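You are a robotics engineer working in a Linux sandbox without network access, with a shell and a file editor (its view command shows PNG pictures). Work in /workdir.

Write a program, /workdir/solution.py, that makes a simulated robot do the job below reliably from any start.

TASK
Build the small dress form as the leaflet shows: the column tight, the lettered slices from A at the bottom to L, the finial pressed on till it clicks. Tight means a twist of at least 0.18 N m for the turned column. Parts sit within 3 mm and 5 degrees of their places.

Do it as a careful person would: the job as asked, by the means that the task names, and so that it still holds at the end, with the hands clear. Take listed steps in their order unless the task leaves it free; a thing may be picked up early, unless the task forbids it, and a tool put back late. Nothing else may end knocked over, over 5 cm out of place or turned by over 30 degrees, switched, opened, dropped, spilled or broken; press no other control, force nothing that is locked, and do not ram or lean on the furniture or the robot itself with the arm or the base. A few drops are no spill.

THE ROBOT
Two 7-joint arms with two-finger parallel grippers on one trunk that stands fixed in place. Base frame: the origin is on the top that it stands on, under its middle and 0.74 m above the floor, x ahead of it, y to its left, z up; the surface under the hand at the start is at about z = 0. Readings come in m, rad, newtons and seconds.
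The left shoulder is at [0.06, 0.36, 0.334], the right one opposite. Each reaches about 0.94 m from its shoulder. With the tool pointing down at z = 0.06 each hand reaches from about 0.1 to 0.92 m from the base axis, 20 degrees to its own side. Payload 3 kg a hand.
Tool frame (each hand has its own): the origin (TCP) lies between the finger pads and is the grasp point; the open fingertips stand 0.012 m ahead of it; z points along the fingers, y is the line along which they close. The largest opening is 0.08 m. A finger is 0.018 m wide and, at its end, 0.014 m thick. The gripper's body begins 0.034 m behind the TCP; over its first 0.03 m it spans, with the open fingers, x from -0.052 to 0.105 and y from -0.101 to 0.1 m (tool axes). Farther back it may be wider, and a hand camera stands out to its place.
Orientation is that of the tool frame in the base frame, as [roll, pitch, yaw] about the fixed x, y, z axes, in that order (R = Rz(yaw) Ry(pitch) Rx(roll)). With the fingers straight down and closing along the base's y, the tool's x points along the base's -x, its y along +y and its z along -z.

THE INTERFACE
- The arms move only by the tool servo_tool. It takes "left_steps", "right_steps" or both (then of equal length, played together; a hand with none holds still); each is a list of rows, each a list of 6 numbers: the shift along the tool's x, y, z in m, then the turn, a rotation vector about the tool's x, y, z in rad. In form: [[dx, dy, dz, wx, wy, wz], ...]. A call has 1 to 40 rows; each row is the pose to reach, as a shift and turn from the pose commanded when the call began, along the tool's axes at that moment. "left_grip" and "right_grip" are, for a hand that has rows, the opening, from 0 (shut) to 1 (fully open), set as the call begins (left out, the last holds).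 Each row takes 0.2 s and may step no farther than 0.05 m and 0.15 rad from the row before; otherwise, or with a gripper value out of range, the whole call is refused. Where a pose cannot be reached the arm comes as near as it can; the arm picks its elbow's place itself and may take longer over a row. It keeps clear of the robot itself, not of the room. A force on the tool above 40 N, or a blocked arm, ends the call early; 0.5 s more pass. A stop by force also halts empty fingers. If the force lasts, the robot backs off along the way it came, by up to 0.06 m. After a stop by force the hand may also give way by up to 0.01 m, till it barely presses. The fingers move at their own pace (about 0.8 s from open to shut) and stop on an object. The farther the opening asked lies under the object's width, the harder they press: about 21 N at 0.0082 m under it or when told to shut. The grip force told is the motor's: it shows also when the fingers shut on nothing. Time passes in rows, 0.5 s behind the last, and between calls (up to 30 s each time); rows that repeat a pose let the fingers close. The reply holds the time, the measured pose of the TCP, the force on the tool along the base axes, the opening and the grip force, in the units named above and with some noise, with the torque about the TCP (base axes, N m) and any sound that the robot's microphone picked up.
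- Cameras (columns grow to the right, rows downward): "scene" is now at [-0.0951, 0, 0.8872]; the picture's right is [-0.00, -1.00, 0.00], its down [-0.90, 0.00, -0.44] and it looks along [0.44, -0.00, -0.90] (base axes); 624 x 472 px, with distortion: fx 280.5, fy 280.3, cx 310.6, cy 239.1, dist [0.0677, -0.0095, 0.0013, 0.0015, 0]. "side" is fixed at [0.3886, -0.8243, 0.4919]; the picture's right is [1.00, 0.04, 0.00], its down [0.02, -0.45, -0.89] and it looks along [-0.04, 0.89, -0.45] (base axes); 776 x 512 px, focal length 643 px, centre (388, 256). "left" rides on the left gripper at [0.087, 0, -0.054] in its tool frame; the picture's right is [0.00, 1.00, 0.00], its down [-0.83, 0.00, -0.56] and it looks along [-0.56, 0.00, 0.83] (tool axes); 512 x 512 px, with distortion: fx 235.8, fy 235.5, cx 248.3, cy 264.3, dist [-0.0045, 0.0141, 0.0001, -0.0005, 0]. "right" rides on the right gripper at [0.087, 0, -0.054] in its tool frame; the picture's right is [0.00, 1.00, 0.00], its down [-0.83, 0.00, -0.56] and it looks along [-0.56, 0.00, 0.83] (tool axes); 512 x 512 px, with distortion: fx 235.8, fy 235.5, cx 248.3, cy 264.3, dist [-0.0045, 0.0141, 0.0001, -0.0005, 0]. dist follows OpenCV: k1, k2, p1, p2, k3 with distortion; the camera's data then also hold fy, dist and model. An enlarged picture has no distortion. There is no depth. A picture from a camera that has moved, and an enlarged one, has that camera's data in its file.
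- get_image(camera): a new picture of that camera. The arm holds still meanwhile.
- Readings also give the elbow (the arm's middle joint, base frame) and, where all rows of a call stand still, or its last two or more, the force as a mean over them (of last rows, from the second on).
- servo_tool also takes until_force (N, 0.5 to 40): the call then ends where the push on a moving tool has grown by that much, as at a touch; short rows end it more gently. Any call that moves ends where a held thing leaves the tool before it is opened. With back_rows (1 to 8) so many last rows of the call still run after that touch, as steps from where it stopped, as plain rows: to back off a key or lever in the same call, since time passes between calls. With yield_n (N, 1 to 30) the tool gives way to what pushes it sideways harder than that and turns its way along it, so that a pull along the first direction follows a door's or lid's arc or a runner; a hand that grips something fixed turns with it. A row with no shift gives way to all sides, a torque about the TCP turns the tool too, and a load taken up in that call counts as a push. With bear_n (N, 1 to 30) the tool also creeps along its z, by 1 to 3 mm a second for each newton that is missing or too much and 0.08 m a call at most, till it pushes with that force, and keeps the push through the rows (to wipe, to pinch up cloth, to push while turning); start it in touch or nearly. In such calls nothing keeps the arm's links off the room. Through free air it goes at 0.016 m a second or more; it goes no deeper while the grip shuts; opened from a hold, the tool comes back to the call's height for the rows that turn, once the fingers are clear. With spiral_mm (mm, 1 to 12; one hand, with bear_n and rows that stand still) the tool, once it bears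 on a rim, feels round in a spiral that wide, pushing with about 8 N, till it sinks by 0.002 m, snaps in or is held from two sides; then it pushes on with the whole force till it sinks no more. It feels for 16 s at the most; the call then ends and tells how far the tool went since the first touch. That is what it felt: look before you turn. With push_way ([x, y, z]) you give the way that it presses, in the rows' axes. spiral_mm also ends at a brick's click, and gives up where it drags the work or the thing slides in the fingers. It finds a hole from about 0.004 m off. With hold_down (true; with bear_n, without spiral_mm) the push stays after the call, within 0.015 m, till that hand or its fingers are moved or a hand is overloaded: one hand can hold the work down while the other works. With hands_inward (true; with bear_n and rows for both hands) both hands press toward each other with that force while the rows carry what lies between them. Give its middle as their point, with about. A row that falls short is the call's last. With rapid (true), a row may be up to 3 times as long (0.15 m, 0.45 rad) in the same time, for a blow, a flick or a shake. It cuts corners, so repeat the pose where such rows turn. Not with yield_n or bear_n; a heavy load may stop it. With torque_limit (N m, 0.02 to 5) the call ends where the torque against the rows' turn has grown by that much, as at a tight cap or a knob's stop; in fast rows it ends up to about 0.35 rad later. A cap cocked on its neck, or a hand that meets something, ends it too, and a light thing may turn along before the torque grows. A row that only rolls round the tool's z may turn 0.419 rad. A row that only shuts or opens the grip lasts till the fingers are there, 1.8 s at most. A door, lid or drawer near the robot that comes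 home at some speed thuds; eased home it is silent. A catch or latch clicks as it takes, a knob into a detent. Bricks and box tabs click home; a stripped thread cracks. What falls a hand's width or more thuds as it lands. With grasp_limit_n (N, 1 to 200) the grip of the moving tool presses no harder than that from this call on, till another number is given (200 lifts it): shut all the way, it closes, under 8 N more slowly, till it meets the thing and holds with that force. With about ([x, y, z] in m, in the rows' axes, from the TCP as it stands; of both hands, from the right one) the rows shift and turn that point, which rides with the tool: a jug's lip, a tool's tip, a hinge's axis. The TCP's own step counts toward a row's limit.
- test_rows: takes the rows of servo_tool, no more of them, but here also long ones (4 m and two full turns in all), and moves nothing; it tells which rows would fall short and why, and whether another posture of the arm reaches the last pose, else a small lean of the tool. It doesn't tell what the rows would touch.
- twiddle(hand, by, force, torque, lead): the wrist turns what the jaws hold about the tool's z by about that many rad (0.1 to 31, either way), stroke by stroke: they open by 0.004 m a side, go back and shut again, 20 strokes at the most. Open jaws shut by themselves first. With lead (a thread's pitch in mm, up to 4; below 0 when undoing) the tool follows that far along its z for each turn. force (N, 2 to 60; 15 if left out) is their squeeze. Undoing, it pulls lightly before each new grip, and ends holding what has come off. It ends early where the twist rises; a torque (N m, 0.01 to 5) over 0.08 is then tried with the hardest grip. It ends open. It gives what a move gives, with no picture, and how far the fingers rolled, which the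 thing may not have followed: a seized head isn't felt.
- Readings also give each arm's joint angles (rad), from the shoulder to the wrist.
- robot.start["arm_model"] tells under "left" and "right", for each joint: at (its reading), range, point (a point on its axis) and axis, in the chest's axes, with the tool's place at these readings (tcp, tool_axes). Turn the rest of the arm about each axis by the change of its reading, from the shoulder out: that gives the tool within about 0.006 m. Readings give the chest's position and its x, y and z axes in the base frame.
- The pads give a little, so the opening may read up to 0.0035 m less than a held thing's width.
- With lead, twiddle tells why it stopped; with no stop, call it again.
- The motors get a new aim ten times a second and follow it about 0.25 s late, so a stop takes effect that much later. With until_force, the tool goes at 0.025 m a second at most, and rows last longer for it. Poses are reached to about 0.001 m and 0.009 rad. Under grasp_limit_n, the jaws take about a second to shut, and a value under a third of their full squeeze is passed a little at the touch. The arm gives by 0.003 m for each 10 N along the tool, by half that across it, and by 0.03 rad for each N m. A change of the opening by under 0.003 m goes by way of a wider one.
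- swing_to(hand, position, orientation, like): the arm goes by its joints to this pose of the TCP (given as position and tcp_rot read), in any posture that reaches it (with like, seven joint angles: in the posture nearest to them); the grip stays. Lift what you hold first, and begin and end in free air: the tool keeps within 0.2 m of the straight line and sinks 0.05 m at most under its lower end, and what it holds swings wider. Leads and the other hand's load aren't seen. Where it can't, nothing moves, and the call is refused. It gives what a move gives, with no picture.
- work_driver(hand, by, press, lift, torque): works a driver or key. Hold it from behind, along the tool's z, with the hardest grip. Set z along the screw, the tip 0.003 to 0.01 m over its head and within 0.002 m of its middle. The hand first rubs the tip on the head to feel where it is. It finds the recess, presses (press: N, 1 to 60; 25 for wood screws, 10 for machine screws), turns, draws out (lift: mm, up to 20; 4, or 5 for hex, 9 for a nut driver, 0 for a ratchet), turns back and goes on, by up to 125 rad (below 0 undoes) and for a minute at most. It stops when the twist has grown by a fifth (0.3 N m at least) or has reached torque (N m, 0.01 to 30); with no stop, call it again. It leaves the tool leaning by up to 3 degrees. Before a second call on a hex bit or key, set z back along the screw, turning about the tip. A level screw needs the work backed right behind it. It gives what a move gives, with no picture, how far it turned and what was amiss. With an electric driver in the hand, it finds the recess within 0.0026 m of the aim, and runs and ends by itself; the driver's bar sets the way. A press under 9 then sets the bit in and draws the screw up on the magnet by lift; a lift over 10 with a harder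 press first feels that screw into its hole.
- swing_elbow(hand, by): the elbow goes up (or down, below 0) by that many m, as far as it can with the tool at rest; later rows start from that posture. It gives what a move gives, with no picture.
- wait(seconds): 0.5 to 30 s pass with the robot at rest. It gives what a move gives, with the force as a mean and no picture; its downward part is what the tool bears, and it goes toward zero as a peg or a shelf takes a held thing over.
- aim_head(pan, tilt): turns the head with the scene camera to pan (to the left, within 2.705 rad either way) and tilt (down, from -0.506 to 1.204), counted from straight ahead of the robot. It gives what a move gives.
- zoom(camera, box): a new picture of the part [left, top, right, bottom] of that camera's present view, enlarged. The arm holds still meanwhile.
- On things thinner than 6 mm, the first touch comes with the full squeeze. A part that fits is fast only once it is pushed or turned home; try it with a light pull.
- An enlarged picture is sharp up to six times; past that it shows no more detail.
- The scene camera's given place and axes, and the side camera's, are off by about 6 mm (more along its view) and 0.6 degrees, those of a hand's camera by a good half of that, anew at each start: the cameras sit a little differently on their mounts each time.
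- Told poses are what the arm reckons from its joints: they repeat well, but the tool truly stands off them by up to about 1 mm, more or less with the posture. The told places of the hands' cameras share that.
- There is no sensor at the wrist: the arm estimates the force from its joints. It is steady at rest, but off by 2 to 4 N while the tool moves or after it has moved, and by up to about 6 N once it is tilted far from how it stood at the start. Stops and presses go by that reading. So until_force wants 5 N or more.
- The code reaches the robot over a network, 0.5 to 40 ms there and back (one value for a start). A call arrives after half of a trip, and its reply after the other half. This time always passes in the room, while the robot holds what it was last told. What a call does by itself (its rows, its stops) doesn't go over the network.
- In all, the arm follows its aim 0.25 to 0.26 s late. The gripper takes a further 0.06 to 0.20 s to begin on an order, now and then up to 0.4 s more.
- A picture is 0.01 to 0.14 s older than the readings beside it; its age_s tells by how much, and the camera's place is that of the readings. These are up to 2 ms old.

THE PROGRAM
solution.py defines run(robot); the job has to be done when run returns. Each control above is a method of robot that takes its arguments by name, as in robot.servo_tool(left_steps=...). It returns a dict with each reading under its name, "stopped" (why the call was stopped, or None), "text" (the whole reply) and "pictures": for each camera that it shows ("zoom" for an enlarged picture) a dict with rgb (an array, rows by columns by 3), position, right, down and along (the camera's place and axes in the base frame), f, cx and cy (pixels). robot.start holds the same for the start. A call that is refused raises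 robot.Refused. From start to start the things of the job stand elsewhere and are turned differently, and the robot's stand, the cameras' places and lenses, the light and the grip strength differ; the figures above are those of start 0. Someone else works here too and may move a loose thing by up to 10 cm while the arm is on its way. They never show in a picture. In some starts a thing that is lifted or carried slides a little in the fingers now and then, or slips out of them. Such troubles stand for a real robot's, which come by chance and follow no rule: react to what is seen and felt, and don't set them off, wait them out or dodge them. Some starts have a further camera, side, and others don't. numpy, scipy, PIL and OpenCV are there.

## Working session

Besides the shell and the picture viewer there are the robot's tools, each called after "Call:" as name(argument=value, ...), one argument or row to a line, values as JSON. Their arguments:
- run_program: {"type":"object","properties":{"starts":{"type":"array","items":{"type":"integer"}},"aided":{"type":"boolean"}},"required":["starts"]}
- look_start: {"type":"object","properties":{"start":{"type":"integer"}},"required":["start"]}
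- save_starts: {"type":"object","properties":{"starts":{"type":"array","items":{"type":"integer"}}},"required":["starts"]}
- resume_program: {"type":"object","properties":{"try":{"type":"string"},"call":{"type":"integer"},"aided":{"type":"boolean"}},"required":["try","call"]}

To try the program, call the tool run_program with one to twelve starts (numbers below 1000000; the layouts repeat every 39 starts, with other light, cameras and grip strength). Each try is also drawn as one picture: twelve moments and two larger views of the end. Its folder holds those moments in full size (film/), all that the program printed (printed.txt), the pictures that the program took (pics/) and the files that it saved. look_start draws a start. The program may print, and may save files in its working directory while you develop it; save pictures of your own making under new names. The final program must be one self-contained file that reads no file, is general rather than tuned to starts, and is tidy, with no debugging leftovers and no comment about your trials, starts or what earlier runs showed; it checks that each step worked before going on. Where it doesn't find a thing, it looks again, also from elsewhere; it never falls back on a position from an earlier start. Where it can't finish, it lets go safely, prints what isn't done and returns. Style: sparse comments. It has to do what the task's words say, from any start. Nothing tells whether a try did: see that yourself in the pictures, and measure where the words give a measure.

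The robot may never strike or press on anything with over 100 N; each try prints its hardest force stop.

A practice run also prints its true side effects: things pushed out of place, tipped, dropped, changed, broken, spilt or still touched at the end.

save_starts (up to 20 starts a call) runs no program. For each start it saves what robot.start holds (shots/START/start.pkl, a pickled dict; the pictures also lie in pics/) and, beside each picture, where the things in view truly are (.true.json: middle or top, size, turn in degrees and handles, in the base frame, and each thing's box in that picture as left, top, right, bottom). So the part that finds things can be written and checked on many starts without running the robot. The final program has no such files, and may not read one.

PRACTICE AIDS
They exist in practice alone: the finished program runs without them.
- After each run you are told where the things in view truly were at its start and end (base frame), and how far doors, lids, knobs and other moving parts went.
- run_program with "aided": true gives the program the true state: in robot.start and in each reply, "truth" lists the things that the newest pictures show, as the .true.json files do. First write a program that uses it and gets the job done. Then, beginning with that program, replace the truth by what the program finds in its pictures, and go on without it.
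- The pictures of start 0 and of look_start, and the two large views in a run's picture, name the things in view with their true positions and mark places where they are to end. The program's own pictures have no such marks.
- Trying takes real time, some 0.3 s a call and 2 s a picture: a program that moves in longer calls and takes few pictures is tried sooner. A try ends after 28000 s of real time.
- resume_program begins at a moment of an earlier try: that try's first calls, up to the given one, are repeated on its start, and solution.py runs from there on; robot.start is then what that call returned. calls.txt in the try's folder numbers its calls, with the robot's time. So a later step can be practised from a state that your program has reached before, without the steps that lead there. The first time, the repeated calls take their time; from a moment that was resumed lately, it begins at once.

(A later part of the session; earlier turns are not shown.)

```bash
cd /workdir && wc -l src/* && cat build.sh && cat src/a_head.py src/b_shape.py src/c_parts.py src/d_view.py
```

```text
  116 src/a_head.py
  103 src/b_shape.py
   58 src/c_parts.py
  239 src/d_view.py
  289 src/e_arm.py
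  175 src/f_room.py
   87 src/g_grips.py
  210 src/h_survey.py
  165 src/i_plan.py
  174 src/j_track.py
  304 src/k_build.py
 1920 total
#!/bin/bash
# usage: ./build.sh [extra files...]   (dev build);  ./build.sh final
if [ "$1" = final ]; then
  cat src/*.py | grep -v '# DEV$' > solution.py
else
  cat src/*.py exp/dev.py "$@" > solution.py
fi
python3 -m pyflakes solution.py 2>/dev/null; python3 -c "import ast;ast.parse(open('solution.py').read())"; wc -l solution.py
"""Builds the dress form: collar, column, hip plate, slices A to L, neck, ring and finial."""
import contextlib
import copy
import functools
import itertools
import re
from collections import Counter, namedtuple

import cv2
import numpy as np
from scipy import ndimage
from scipy.optimize import least_squares
from scipy.spatial.transform import Rotation

MM = 0.001
HANDS = ("left", "right")
SLICES = tuple("ABCDEFGHIJKL")
# Shares of a part's edges that must be found in a picture.
LIKELY, SURE = 0.4, 0.55
ORDER = ("collar", "column", "hip") + SLICES + ("neck", "ring", "finial")


class Trouble(Exception):
    """A step did not work."""


class NoWay(Trouble):
    """A hand cannot get there."""


class Unseen(Trouble):
    """A picture does not show what it should."""


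class Lost(Trouble):
    """A part is not where it was thought to be; the arguments are its name and its last place."""

    def __str__(self):
        return f"{self.args[0]} has moved or fallen"


# ---------------------------------------------------------------- poses (4 x 4)

def pose(place=(0, 0, 0), turn=None):
    T = np.eye(4)
    T[:3, 3] = place
    if turn is not None:
        turn = np.asarray(turn, float)
        T[:3, :3] = turn if turn.ndim == 2 else cv2.Rodrigues(turn)[0]
    return T


def shift(x=0.0, y=0.0, z=0.0):
    return pose((x, y, z))


def spin(yaw):
    return pose(turn=(0, 0, yaw))


def inv(T):
    return pose(-T[:3, :3].T @ T[:3, 3], T[:3, :3].T)


def apply(T, points):
    return np.asarray(points) @ T[:3, :3].T + T[:3, 3]


def rotvec(T):
    return Rotation.from_matrix(T[:3, :3]).as_rotvec()


def yaw_of(T):
    return np.arctan2(T[1, 0], T[0, 0])


def tilt_of(T):
    return np.arccos(np.clip(T[2, 2], -1, 1))


def level(T):
    return pose(T[:3, 3]) @ spin(yaw_of(T))


def lies_flat(T):
    return tilt_of(T) < 0.05 and T[2, 3] < 0.004


def toppled(T):
    return tilt_of(T) > 0.8


def wrap(angle):
    return (angle + np.pi) % (2 * np.pi) - np.pi


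def norm(v):
    return np.sqrt(np.sum(np.square(v), -1))


def unit(v):
    return v / np.maximum(norm(v), 1e-12)[..., None]


def apart(A, B):
    return norm(A[:3, 3] - B[:3, 3]), norm(rotvec(inv(A) @ B))


def between(A, B, t):
    return pose(A[:3, 3] + t * (B[:3, 3] - A[:3, 3]), (A @ pose(turn=t * rotvec(inv(A) @ B)))[:3, :3])


def grid(*axes):
    return np.stack(np.meshgrid(*axes, indexing="ij"), -1).reshape(-1, len(axes))


# ---------------------------------------------------------------- shapes of the parts

class Solid:
    """An outline swept upward along a profile of (scale, height) pairs; lengths in mm."""
    SIDES = 64

    def __init__(self, profile, outline=(1, 1, 1, 2), x=0.0):
        self.half, self.front, self.back, self.power = outline
        self.profile = np.array(profile, float) * MM
        self.at = np.array([x * MM, 0.0])
        angles = np.arange(self.SIDES + 1) * 2 * np.pi / self.SIDES
        rays = np.c_[np.cos(angles) * self.half, np.sin(angles) * (self.front + self.back) / 2]
        self.curve = rays / self.gauge(rays)[:, None]
        self.tangent = unit(self.curve[np.r_[1:self.SIDES + 1, 1]] - self.curve[np.r_[-2, :self.SIDES]])

    def gauge(self, xy):
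        depth = np.where(xy[..., 1] < 0, self.front, self.back)
        return (abs(xy[..., 0] / self.half) ** self.power + abs(xy[..., 1] / depth) ** self.power) ** (1 / self.power)

    def surface(self, level, side):
        level, side = np.broadcast_arrays(level, side)
        scale, z = (np.interp(level, np.arange(len(self.profile)), c) for c in self.profile.T)
        x, y = (np.interp(side, np.arange(self.SIDES + 1), c) for c in self.curve.T)
        return np.stack([self.at[0] + scale * x, scale * y, z], -1)

    def rings(self):
        return self.surface(np.arange(len(self.profile))[:, None], np.arange(self.SIDES + 1))

    def holds(self, points):
        scale, z = self.profile.T
        inside = (points[..., 2] > z[0]) & (points[..., 2] < z[-1])
        p = points[inside]
        inside[inside] = self.gauge(p[:, :2] - self.at) < 0.995 * np.interp(p[:, 2], z, scale)
        return inside

    def edges(self, eye):
        """Level, side and direction of points on the rims and the silhouette as seen from eye."""
        rings = self.rings()
        along = np.c_[self.tangent, np.zeros(self.SIDES + 1)]
        rise = np.diff(rings, axis=0)
        cap = np.broadcast_to([0.0, 0.0, 1.0], (1,) + along.shape)
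        normals = np.concatenate([-cap, unit(np.cross(along, rise)), cap])
        sight = unit(eye - rings)
        below, above = np.sum(normals[:-1] * sight, -1), np.sum(normals[1:] * sight, -1)
        sharp = np.sum(np.cross(normals[1:], normals[:-1]) * along, -1) > 0.8
        level, side = np.nonzero(((below * above < 0) | (sharp & (below > 0.12) & (above > 0.12)))[:, :-1])
        stride = np.clip(np.round(1.2 * MM / norm(rings[:, 1] - rings[:, 0])), 1, 6).astype(int)
        keep = side % stride[level] == 0
        found = [(level[keep], side[keep], along[side[keep]])]
        for k, s in zip(*np.nonzero(above[:-1, :-1] * above[:-1, 1:] < 0)):
            n = int(norm(rise[k, s]) / (1.3 * MM))
            share = above[k, s] / (above[k, s] - above[k, s + 1])
            found.append((k + (np.arange(n) + 0.5) / max(n, 1), np.full(n, s + share), np.tile(unit(rise[k, s]), (n, 1))))
        return [np.concatenate(column) for column in zip(*found)]


class Shape:
    """A part: its solids, the lines on its top face, and the height at which the next part sits."""

    def __init__(self, colour, solids, marks=(), bevel=0.0):
        self.colour, self.solids, self.body = colour, solids, solids[0]
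        self.rim = self.body.profile[-1, 1]
        self.seat = self.rim + bevel * MM
        self.height = max(s.profile[-1, 1] for s in solids)
        self.round, self.flat = self.body.half == 1, self.rim < 0.015
        self.radius = self.body.half * self.body.profile[:, 0].max()
        self.points = np.concatenate([s.rings()[:, :-1:4].reshape(-1, 3) for s in solids])
        self.bands = [np.r_[a, b][::2] for s in solids for a, b in zip(s.rings(), s.rings()[1:])]
        self.marks = [np.c_[np.reshape(m, (-1, 2)) * MM, np.full(np.size(m) // 2, self.rim)] for m in marks]
        points, ways = [np.zeros((0, 3))], [np.zeros((0, 3))]
        for mark in self.marks:
            for a, b in zip(mark, np.roll(mark, -1, 0)):
                n = max(1, int(norm(b - a) / (1.3 * MM)))
                points.append(a + (b - a) * ((np.arange(n) + 1) / (n + 1))[:, None])
                ways.append(np.tile(unit(b - a), (n, 1)))
        self.mark_edges = np.concatenate(points), np.concatenate(ways)

    def resting(self, place, turn):
        """The pose, so turned, with the middle over place and the lowest point on its level."""
        x, y, _ = apply(turn, (0, 0, self.seat / 2))
        return pose(np.subtract(place, (x, y, apply(turn, self.points)[:, 2].min()))) @ turn

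    def hides(self, points, eye):
        steps = (0.8 + 0.6 * np.arange(44) + 0.04 * np.arange(44) ** 2) * MM
        steps = steps + np.maximum(norm(points) - norm(self.points).max(), 0)[:, None]
        trail = points[:, None] + unit(eye - points)[:, None] * steps[..., None]
        return np.any([s.holds(trail).any(1) for s in self.solids], 0)

    def edges(self, eye):
        found = [self.mark_edges]
        for solid in self.solids:
            level, side, ways = solid.edges(eye)
            found.append((solid.surface(level, side), ways))
        points, ways = (np.concatenate(column) for column in zip(*found))
        seen = ~self.hides(points, eye)
        return points[seen], ways[seen]


def circle(radius):
    angles = np.arange(24) * np.pi / 12
    return radius * np.c_[np.cos(angles), np.sin(angles)]


# Outlines of the printed letters on the slices' tops: x, y pairs in tenths of a mm.
LETTERS = {
    "A": [[-81, -134, -20, 33, 20, 34, 80, -134, 47, -134, 32, -91, -32, -92, -47, -134],
          [-25, -66, 25, -66, 0, 8]],
    "B": [[-68, -134, -68, 33, 25, 33, 55, 25, 69, 7, 71, -15, 62, -35, 41, -45, 64, -52, 78, -70, 80, -95, 72,
           -117, 51, -129, 28, -134],
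          [-34, -109, 32, -108, 46, -96, 46, -77, 40, -65, 26, -58, -34, -58],
          [-35, -34, 25, -34, 37, -22, 36, -3, 29, 4, 15, 8, -34, 8]],
    "C": [[-24, -134, -54, -119, -71, -95, -78, -60, -75, -16, -59, 12, -33, 29, 8, 35, 42, 29, 66, 12, 79, -12,
           49, -19, 36, -1, 19, 8, -4, 9, -23, 3, -36, -10, -43, -30, -44, -56, -40, -81, -27, -102, -5, -111, 17,
           -111, 35, -103, 52, -80, 81, -91, 64, -116, 35, -133, 9, -137]],
    "D": [[-71, -134, -72, 33, 4, 32, 30, 26, 52, 12, 69, -9, 77, -42, 73, -77, 59, -105, 39, -123, 12, -133],
          [-39, -110, 6, -108, 24, -98, 38, -80, 44, -52, 41, -28, 32, -10, 15, 3, -7, 9, -39, 8]],
    "E": [[-67, -136, -68, 38, 69, 38, 70, 10, -33, 11, -32, -34, 61, -35, 61, -62, -33, -62, -32, -109, 74, -109,
           74, -137]],
    "F": [[-57, -140, -58, 33, 70, 33, 69, 7, -23, 7, -23, -50, 67, -50, 67, -76, -23, -76, -23, -141]],
    "G": [[-34, -125, -59, -108, -74, -79, -76, -38, -68, -8, -50, 14, -25, 26, 13, 30, 44, 21, 63, 5, 71, -10, 44,
           -18, 32, -4, 15, 5, -4, 5, -20, 1, -34, -11, -44, -30, -45, -70, -35, -92, -15, -105, 23, -105, 47, -95,
           47, -69, 9, -69, 10, -46, 74, -47, 75, -55, 75, -106, 53, -120, 25, -129, -6, -130]],
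    "H": [[-70, -136, -71, -125, -70, 31, -38, 31, -38, -35, -27, -37, 37, -37, 39, -22, 39, 31, 71, 31, 71, -136,
           44, -136, 38, -133, 39, -63, -38, -63, -38, -136]],
    "I": [[-18, -139, -19, 35, 17, 35, 17, -139]],
    "J": [[-34, -135, -53, -121, -64, -93, -31, -88, -20, -110, -1, -114, 14, -108, 20, -92, 20, 8, -14, 8, -15,
           34, 53, 34, 53, -92, 47, -115, 34, -130, 14, -138, -9, -140]],
    "K": [[-72, -134, -73, 32, -39, 33, -39, -44, 38, 33, 77, 33, 7, -37, 84, -134, 44, -134, -16, -56, -39, -73,
           -39, -134]],
    "L": [[-112, -88, -240, -87, -241, 86, -206, 86, -206, -61, -112, -61]],
}
# Half length, depth to the front and depth to the back of the oval plates, in mm.
OVALS = {"hip": (41, 24, 27), "A": (43, 26, 29), "B": (43.5, 26, 30.5), "C": (42, 25.5, 28.5), "D": (38.5, 24, 25),
         "E": (34, 22.5, 21), "F": (30, 21, 18.5), "G": (32, 23, 19.5), "H": (35, 27, 21.5), "I": (37.5, 33, 23),
         "J": (39.5, 29, 24), "K": (44.5, 21.5, 22.5), "L": (31, 15.5, 18)}


def peg(radius, base, top, x=0.0, bevel=1.15):
    return Solid([(radius, base), (radius, top - 1.7 * bevel), (radius - bevel, top)], x=x)


def plate(name):
    top = 13.5 if name == "hip" else 12.5
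    pegs = [peg(5, top, top + 9.1)] if name == "L" else [peg(4.47, top, top + 7.2, 15), peg(2.97, top, top + 7.2, -15)]
    return Shape("brown" if name == "hip" else "tan", [Solid([(1, 0), (1, top)], OVALS[name] + (2.36,))] + pegs,
                 [np.array(line) / 10 for line in LETTERS.get(name, ())], bevel=0.5)


SHAPES = {
    "foot": Shape("black", [Solid([(57.8, 0), (57.8, 7), (56.8, 8.6), (43.2, 12.9), (29.6, 17.3), (16, 21.6)]),
                            peg(4, 21.6, 43.7, bevel=1)]),
    "collar": Shape("brass", [Solid([(14.4, 0), (15, 0.6), (15, 9.4), (14.4, 10)])], [circle(4.8)]),
    "column": Shape("brown", [Solid([(13.2, 0), (13.6, 21.4), (9.4, 29.3), (8.4, 34.4), (13.6, 43.6), (13.6, 50)]),
                              peg(5, 50, 60)]),
    "neck": Shape("tan", [Solid([(14, 0), (12.5, 7), (12, 20)]), peg(3, 20, 38, bevel=0.8)]),
    "ring": Shape("red", [Solid([(12.9, 0), (13.5, 0.6), (13.5, 7.4), (12.9, 8)])], [circle(3.7)]),
    "finial": Shape("brown", [Solid([(7.1, 0), (8.5, 1.9), (8.5, 13), (7, 18.1), (2, 22.1)])]),
    **{name: plate(name) for name in OVALS},
}


# ---------------------------------------------------------------- measuring in pictures

# How many pixels away edges are looked for, round by round, when a guess is poor.
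FAR = (14, 10, 7, 4, 2.5, 2.5)


class View:
    """A picture without distortion, with the camera's told pose and its corrected pose T."""
    CHANNELS = np.array([[0.33, 0.34, 0.33], [1.2, -1.2, 0], [0.3, 0.3, -0.6]], np.float32)

    def __init__(self, picture, fix):
        self.rgb, self.f = np.asarray(picture["rgb"]), picture["f"]
        self.centre = np.array([picture["cx"], picture["cy"]])
        u, _, vt = np.linalg.svd(np.array([picture[k] for k in ("right", "down", "along")]).T)
        self.told = pose(picture["position"], u @ vt)
        self.T = self.told @ fix
        self.size = np.array(self.rgb.shape[1::-1])
        self.blurs = {}

    @property
    def eye(self):
        return self.T[:3, 3]

    def pixels(self, local):
        return local[..., :2] / np.maximum(local[..., 2:], 1e-3) * self.f + self.centre

    def project(self, points):
        return self.pixels(apply(inv(self.T), points))

    def on_plane(self, uv, z):
        flat = (np.asarray(uv, float) - self.centre) / self.f
        ray = flat @ self.T[:3, :2].T + self.T[:3, 2]
        return self.eye + ray * ((z - self.eye[2]) / np.minimum(ray[..., 2:], -1e-3))

    def shows(self, uv, border=3):
        return np.all((uv > border) & (uv < self.size - 1 - border), -1)

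    def scale(self, point):
        """Pixels per metre at this point."""
        return self.f / max(apply(inv(self.T), point)[2], 0.01)

    def tones(self, blur):
        if blur not in self.blurs:
            self.blurs[blur] = cv2.GaussianBlur(cv2.transform(self.rgb.astype(np.float32), self.CHANNELS), (0, 0), blur)
        return self.blurs[blur]


def sample(image, uv):
    uv = uv.astype(np.float32)
    return cv2.remap(image, uv[..., 0], uv[..., 1], cv2.INTER_LINEAR, borderMode=cv2.BORDER_REPLICATE)


def outline(view, shape, T, hidden=None):
    """A part's visible edge points, their pixels and their normals in the picture."""
    points, ways = shape.edges(apply(inv(T), view.eye))
    uv = view.project(apply(T, points))
    keep = view.shows(uv)
    if hidden is not None:
        keep &= ~hidden(apply(T, points), view.eye)
    along = unit(view.project(apply(T, points + 1e-4 * ways)) - uv)
    return points[keep], uv[keep], (along[:, ::-1] * [1, -1])[keep]


def snap(view, uv, normals, reach, blur):
    """For each point, the offset along its normal to the likeliest edge, and that edge's weight."""
    steps = np.arange(-reach - 1.5, reach + 1.51, 0.5)
    line = uv[:, None] + normals[:, None] * steps[:, None]
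    along = normals[:, None, ::-1] * [1, -1]
    tones = sum(sample(view.tones(blur), line + along * t) for t in (-1.6, 0, 1.6)) / 3
    slope, steps = norm(tones[:, 2:] - tones[:, :-2]), steps[1:-1]
    left, mid, right = slope[:, :-2], slope[:, 1:-1], slope[:, 2:]
    merit = np.where((mid >= left) & (mid > right), mid ** 0.7, 0) * np.exp(-(steps[1:-1] / reach) ** 2)
    i, k = np.arange(len(uv)), merit.argmax(1)
    bend = np.minimum(left[i, k] - 2 * mid[i, k] + right[i, k], -1e-6)
    offset = steps[1:-1][k] + np.clip(0.25 * (left[i, k] - right[i, k]) / bend, -0.5, 0.5)
    strength = np.where(merit[i, k] > 0, mid[i, k] * blur, 0)
    return offset, strength ** 2 / (strength ** 2 + 9)


def slide(view, shape, T, span, turns=(0,), hidden=None):
    """Shifts and turns a part on its level to where the picture's edges suit it best."""
    points, _, normals = outline(view, shape, T, hidden)
    if len(points) < 20:
        return T, 0.0
    every = 1 + len(points) // 160
    points, normals = points[::every], normals[::every]
    scale = view.scale(T[:3, 3])
    count = int(np.clip(span * scale / 2, 2, 9))
    blur = int(np.clip(round(0.45 * span * scale / count), 1, 5))
    ticks = np.linspace(-span, span, 2 * count + 1)
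    offsets = grid(ticks, ticks, [0])
    best = (T, 0.0)
    for turn in turns:
        turned = pose(T[:3, 3], (spin(turn) @ T)[:3, :3])
        uv = view.project(apply(turned, points) + offsets[:, None])
        step = norm(sample(view.tones(blur), uv + blur * normals) - sample(view.tones(blur), uv - blur * normals))
        score = np.mean(step / (step + 12), 1)
        if score.max() > best[1]:
            best = (pose(offsets[score.argmax()]) @ turned, score.max())
    return best


def fit(view, shape, T, slack, frame=None, hidden=None, reaches=FAR[2:]):
    """Refines a pose on the picture's edges; also gives the share of the edges that agree.

    slack is how far the pose is expected to be off along and about the axes of frame."""
    frame = pose(T[:3, 3]) if frame is None else frame
    local, stiffness, x = inv(frame) @ T, np.asarray(slack, float) ** -2, np.zeros(6)
    scale = view.scale(T[:3, 3])

    def moved(change):
        result = frame @ pose(change[:3], change[3:]) @ local
        return result @ spin(-yaw_of(inv(T) @ result)) if shape.round else result

    for reach in reaches:
        points, uv, normals = outline(view, shape, moved(x), hidden)
        if len(points) < 20:
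            return T, 0.0
        offset, weight = snap(view, uv, normals, reach, 1 if scale < 4500 else 1.5)
        slopes = np.stack([np.sum((view.project(apply(moved(x + d), points)) - uv) * normals, 1)
                           for d in 1e-5 * np.eye(6)], 1) * 1e5
        step = np.zeros(6)
        for width in reach * np.array([1, 0.7, 0.5, 0.4, 0.4]):
            w = weight / (1 + ((offset - slopes @ step) / width) ** 2) ** 2
            w *= 40 / len(w) / max(0.4, 0.08 * MM * scale) ** 2
            step = np.linalg.solve(slopes.T * w @ slopes + np.diag(stiffness), slopes.T @ (w * offset) - stiffness * x)
        x += step
    return moved(x), float(np.mean(weight * np.exp(-((offset - slopes @ step) / max(1, 0.25 * MM * scale)) ** 2)))


def search(view, shape, guesses, span, slack, frame=None, hidden=None):
    """The best fit that any of the rough guesses leads to."""
    small_turns = (0,) if shape.round else (-0.12, -0.06, 0, 0.06, 0.12) if len(guesses) < 9 else (-0.1, 0.1)
    slid = sorted((slide(view, shape, T, span, small_turns, hidden) for T in guesses), key=lambda guess: -guess[1])[:10]
    starts = [slide(view, shape, T, span / 4, small_turns, hidden)[0] if span > 0.015 else T for T, _ in slid]
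    tries = [(T, FAR) for T in [guesses[0]] + starts] + [(T, FAR[3:]) for T in (guesses[0], starts[0])]
    return max((fit(view, shape, T, slack, frame, hidden, reaches) for T, reaches in tries), key=lambda result: result[1])


def hues(view, known):
    """Redness, blueness and brightness of each pixel against the green table; known parts count as table."""
    image = np.log(cv2.GaussianBlur(view.rgb.astype(np.float32), (0, 0), 0.8) + 6)
    image = np.dstack([image[..., 0] - image[..., 1], image[..., 2] - image[..., 1], image[..., 1]])
    dullness = image[..., :2].max(-1)
    image -= np.median(image[dullness <= np.percentile(dullness, 18)], 0)
    for name, T in known.items():
        for solid in SHAPES[name].solids:
            uv = view.project(apply(T, solid.rings().reshape(-1, 3)))
            hull = cv2.convexHull(np.clip(uv, -2000, 2000).round().astype(np.int32))
            cv2.fillPoly(image, [hull], (0, 0, 0))
            cv2.polylines(image, [hull], True, (0, 0, 0), 5)
    return image


def is_table(hue):
    return (abs(hue[..., 0]) < 0.09) & (abs(hue[..., 1]) < 0.11)


def disc(radius):
    return cv2.getStructuringElement(cv2.MORPH_ELLIPSE, (2 * radius + 1, 2 * radius + 1))


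def patches(view, known):
    """Patches on the table that may be further parts: colour, area, middle, and way of the long axis."""
    cell, corner = 1.5 * MM, np.array([-0.1, -0.9, 0.01])
    uv = view.project(corner + grid(np.arange(640), np.arange(1400), [0]) * cell).reshape(640, 1400, 2)
    hue, seen = sample(hues(view, known), uv), view.shows(uv, 0)
    red, blue, light = np.moveaxis(hue, -1, 0)
    black = (red > 0.1) & (red < 0.32) & (blue > 0.03) & (light < -0.1)
    green = is_table(hue) & seen

    def filled(mask):
        mask = cv2.morphologyEx((mask & seen).astype(np.uint8), cv2.MORPH_CLOSE, disc(1))
        holes = [c for c in cv2.findContours(mask, cv2.RETR_LIST, cv2.CHAIN_APPROX_SIMPLE)[0] if cv2.contourArea(c) < 400]
        for hole in holes:
            cv2.fillPoly(mask, [hole], 1)
        return mask

    warm = filled(red - 0.8 * blue > 0.33)
    cores = cv2.erode(warm, disc(9))
    small = cv2.morphologyEx(warm & ~cv2.dilate(cores, disc(12)), cv2.MORPH_OPEN, disc(3))
    dark = cv2.erode(filled(black), disc(24))
    found = []
    for mask, rim in ((cores, 9), (small, 0), (dark, 24)):
        _, labels, boxes, _ = cv2.connectedComponentsWithStats(mask)
        for label, (left, top, width, height, area) in enumerate(boxes[1:], 1):
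            pad = rim + 10
            origin = np.maximum([top - pad, left - pad], 0)
            window = np.s_[origin[0]:top + height + pad, origin[1]:left + width + pad]
            blob = (labels[window] == label).astype(np.uint8)
            around = cv2.dilate(blob, disc(rim + 8)) > cv2.dilate(blob, disc(rim + 4))
            if area > 2500 or (green[window] | black[window] & (mask is not dark))[around].mean() < 0.3:
                continue
            r, b, _ = np.median(hue[window][blob > 0], 0)
            colour = ("black" if mask is dark else "red" if r > 0.85 and b > -0.4 else "brass" if b < -0.45
                      else "brown" if r > 0.43 else "tan")
            cells = np.argwhere(blob)
            axis = np.linalg.svd(cells - cells.mean(0), full_matrices=False)[2][0]
            size = cv2.dilate(blob, disc(rim)).sum() * cell ** 2
            found.append((colour, size, corner[:2] + (origin + cells.mean(0)) * cell, np.arctan2(axis[1], axis[0])))
    return found


ROUGH = (0.01, 0.01, 0.002, 0.004, 0.004, 0.3)


def footprint(shape):
    return cv2.contourArea((shape.body.curve * shape.body.profile[:, 0].max() / MM).astype(np.float32)) * MM ** 2


def alike(colour, other):
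    return colour == other or {colour, other} == {"tan", "brown"}


def may_be(name, patch):
    colour, size = patch[:2]
    shape = SHAPES[name]
    largest = footprint(shape) + 2 * shape.radius * shape.seat * 1.2
    return alike(colour, shape.colour) and 0.4 * footprint(shape) < size < 1.35 * largest


def identify(view, patch, names):
    """Fits the named parts to a patch: name -> (pose, agreement)."""
    _, _, middle, axis = patch
    guesses = []
    for name in names:
        shape = SHAPES[name]
        place = view.on_plane(view.project(np.r_[middle, 0.01]), min(shape.seat * 0.6, 0.03))
        for yaw in (0,) if shape.round else (axis, axis + np.pi):
            turns = (0,) if shape.round else (-0.16, -0.08, 0, 0.08, 0.16)
            guesses.append((name,) + slide(view, shape, shift(*place[:2]) @ spin(yaw), 7 * MM, turns))
    found = {}
    for name, T, _ in sorted(guesses, key=lambda guess: -guess[2])[:4]:
        T, agreement = fit(view, SHAPES[name], T, ROUGH, reaches=FAR[3:])
        if agreement > found.get(name, (T, 0))[1]:
            found[name] = (T, agreement)
    return found
```

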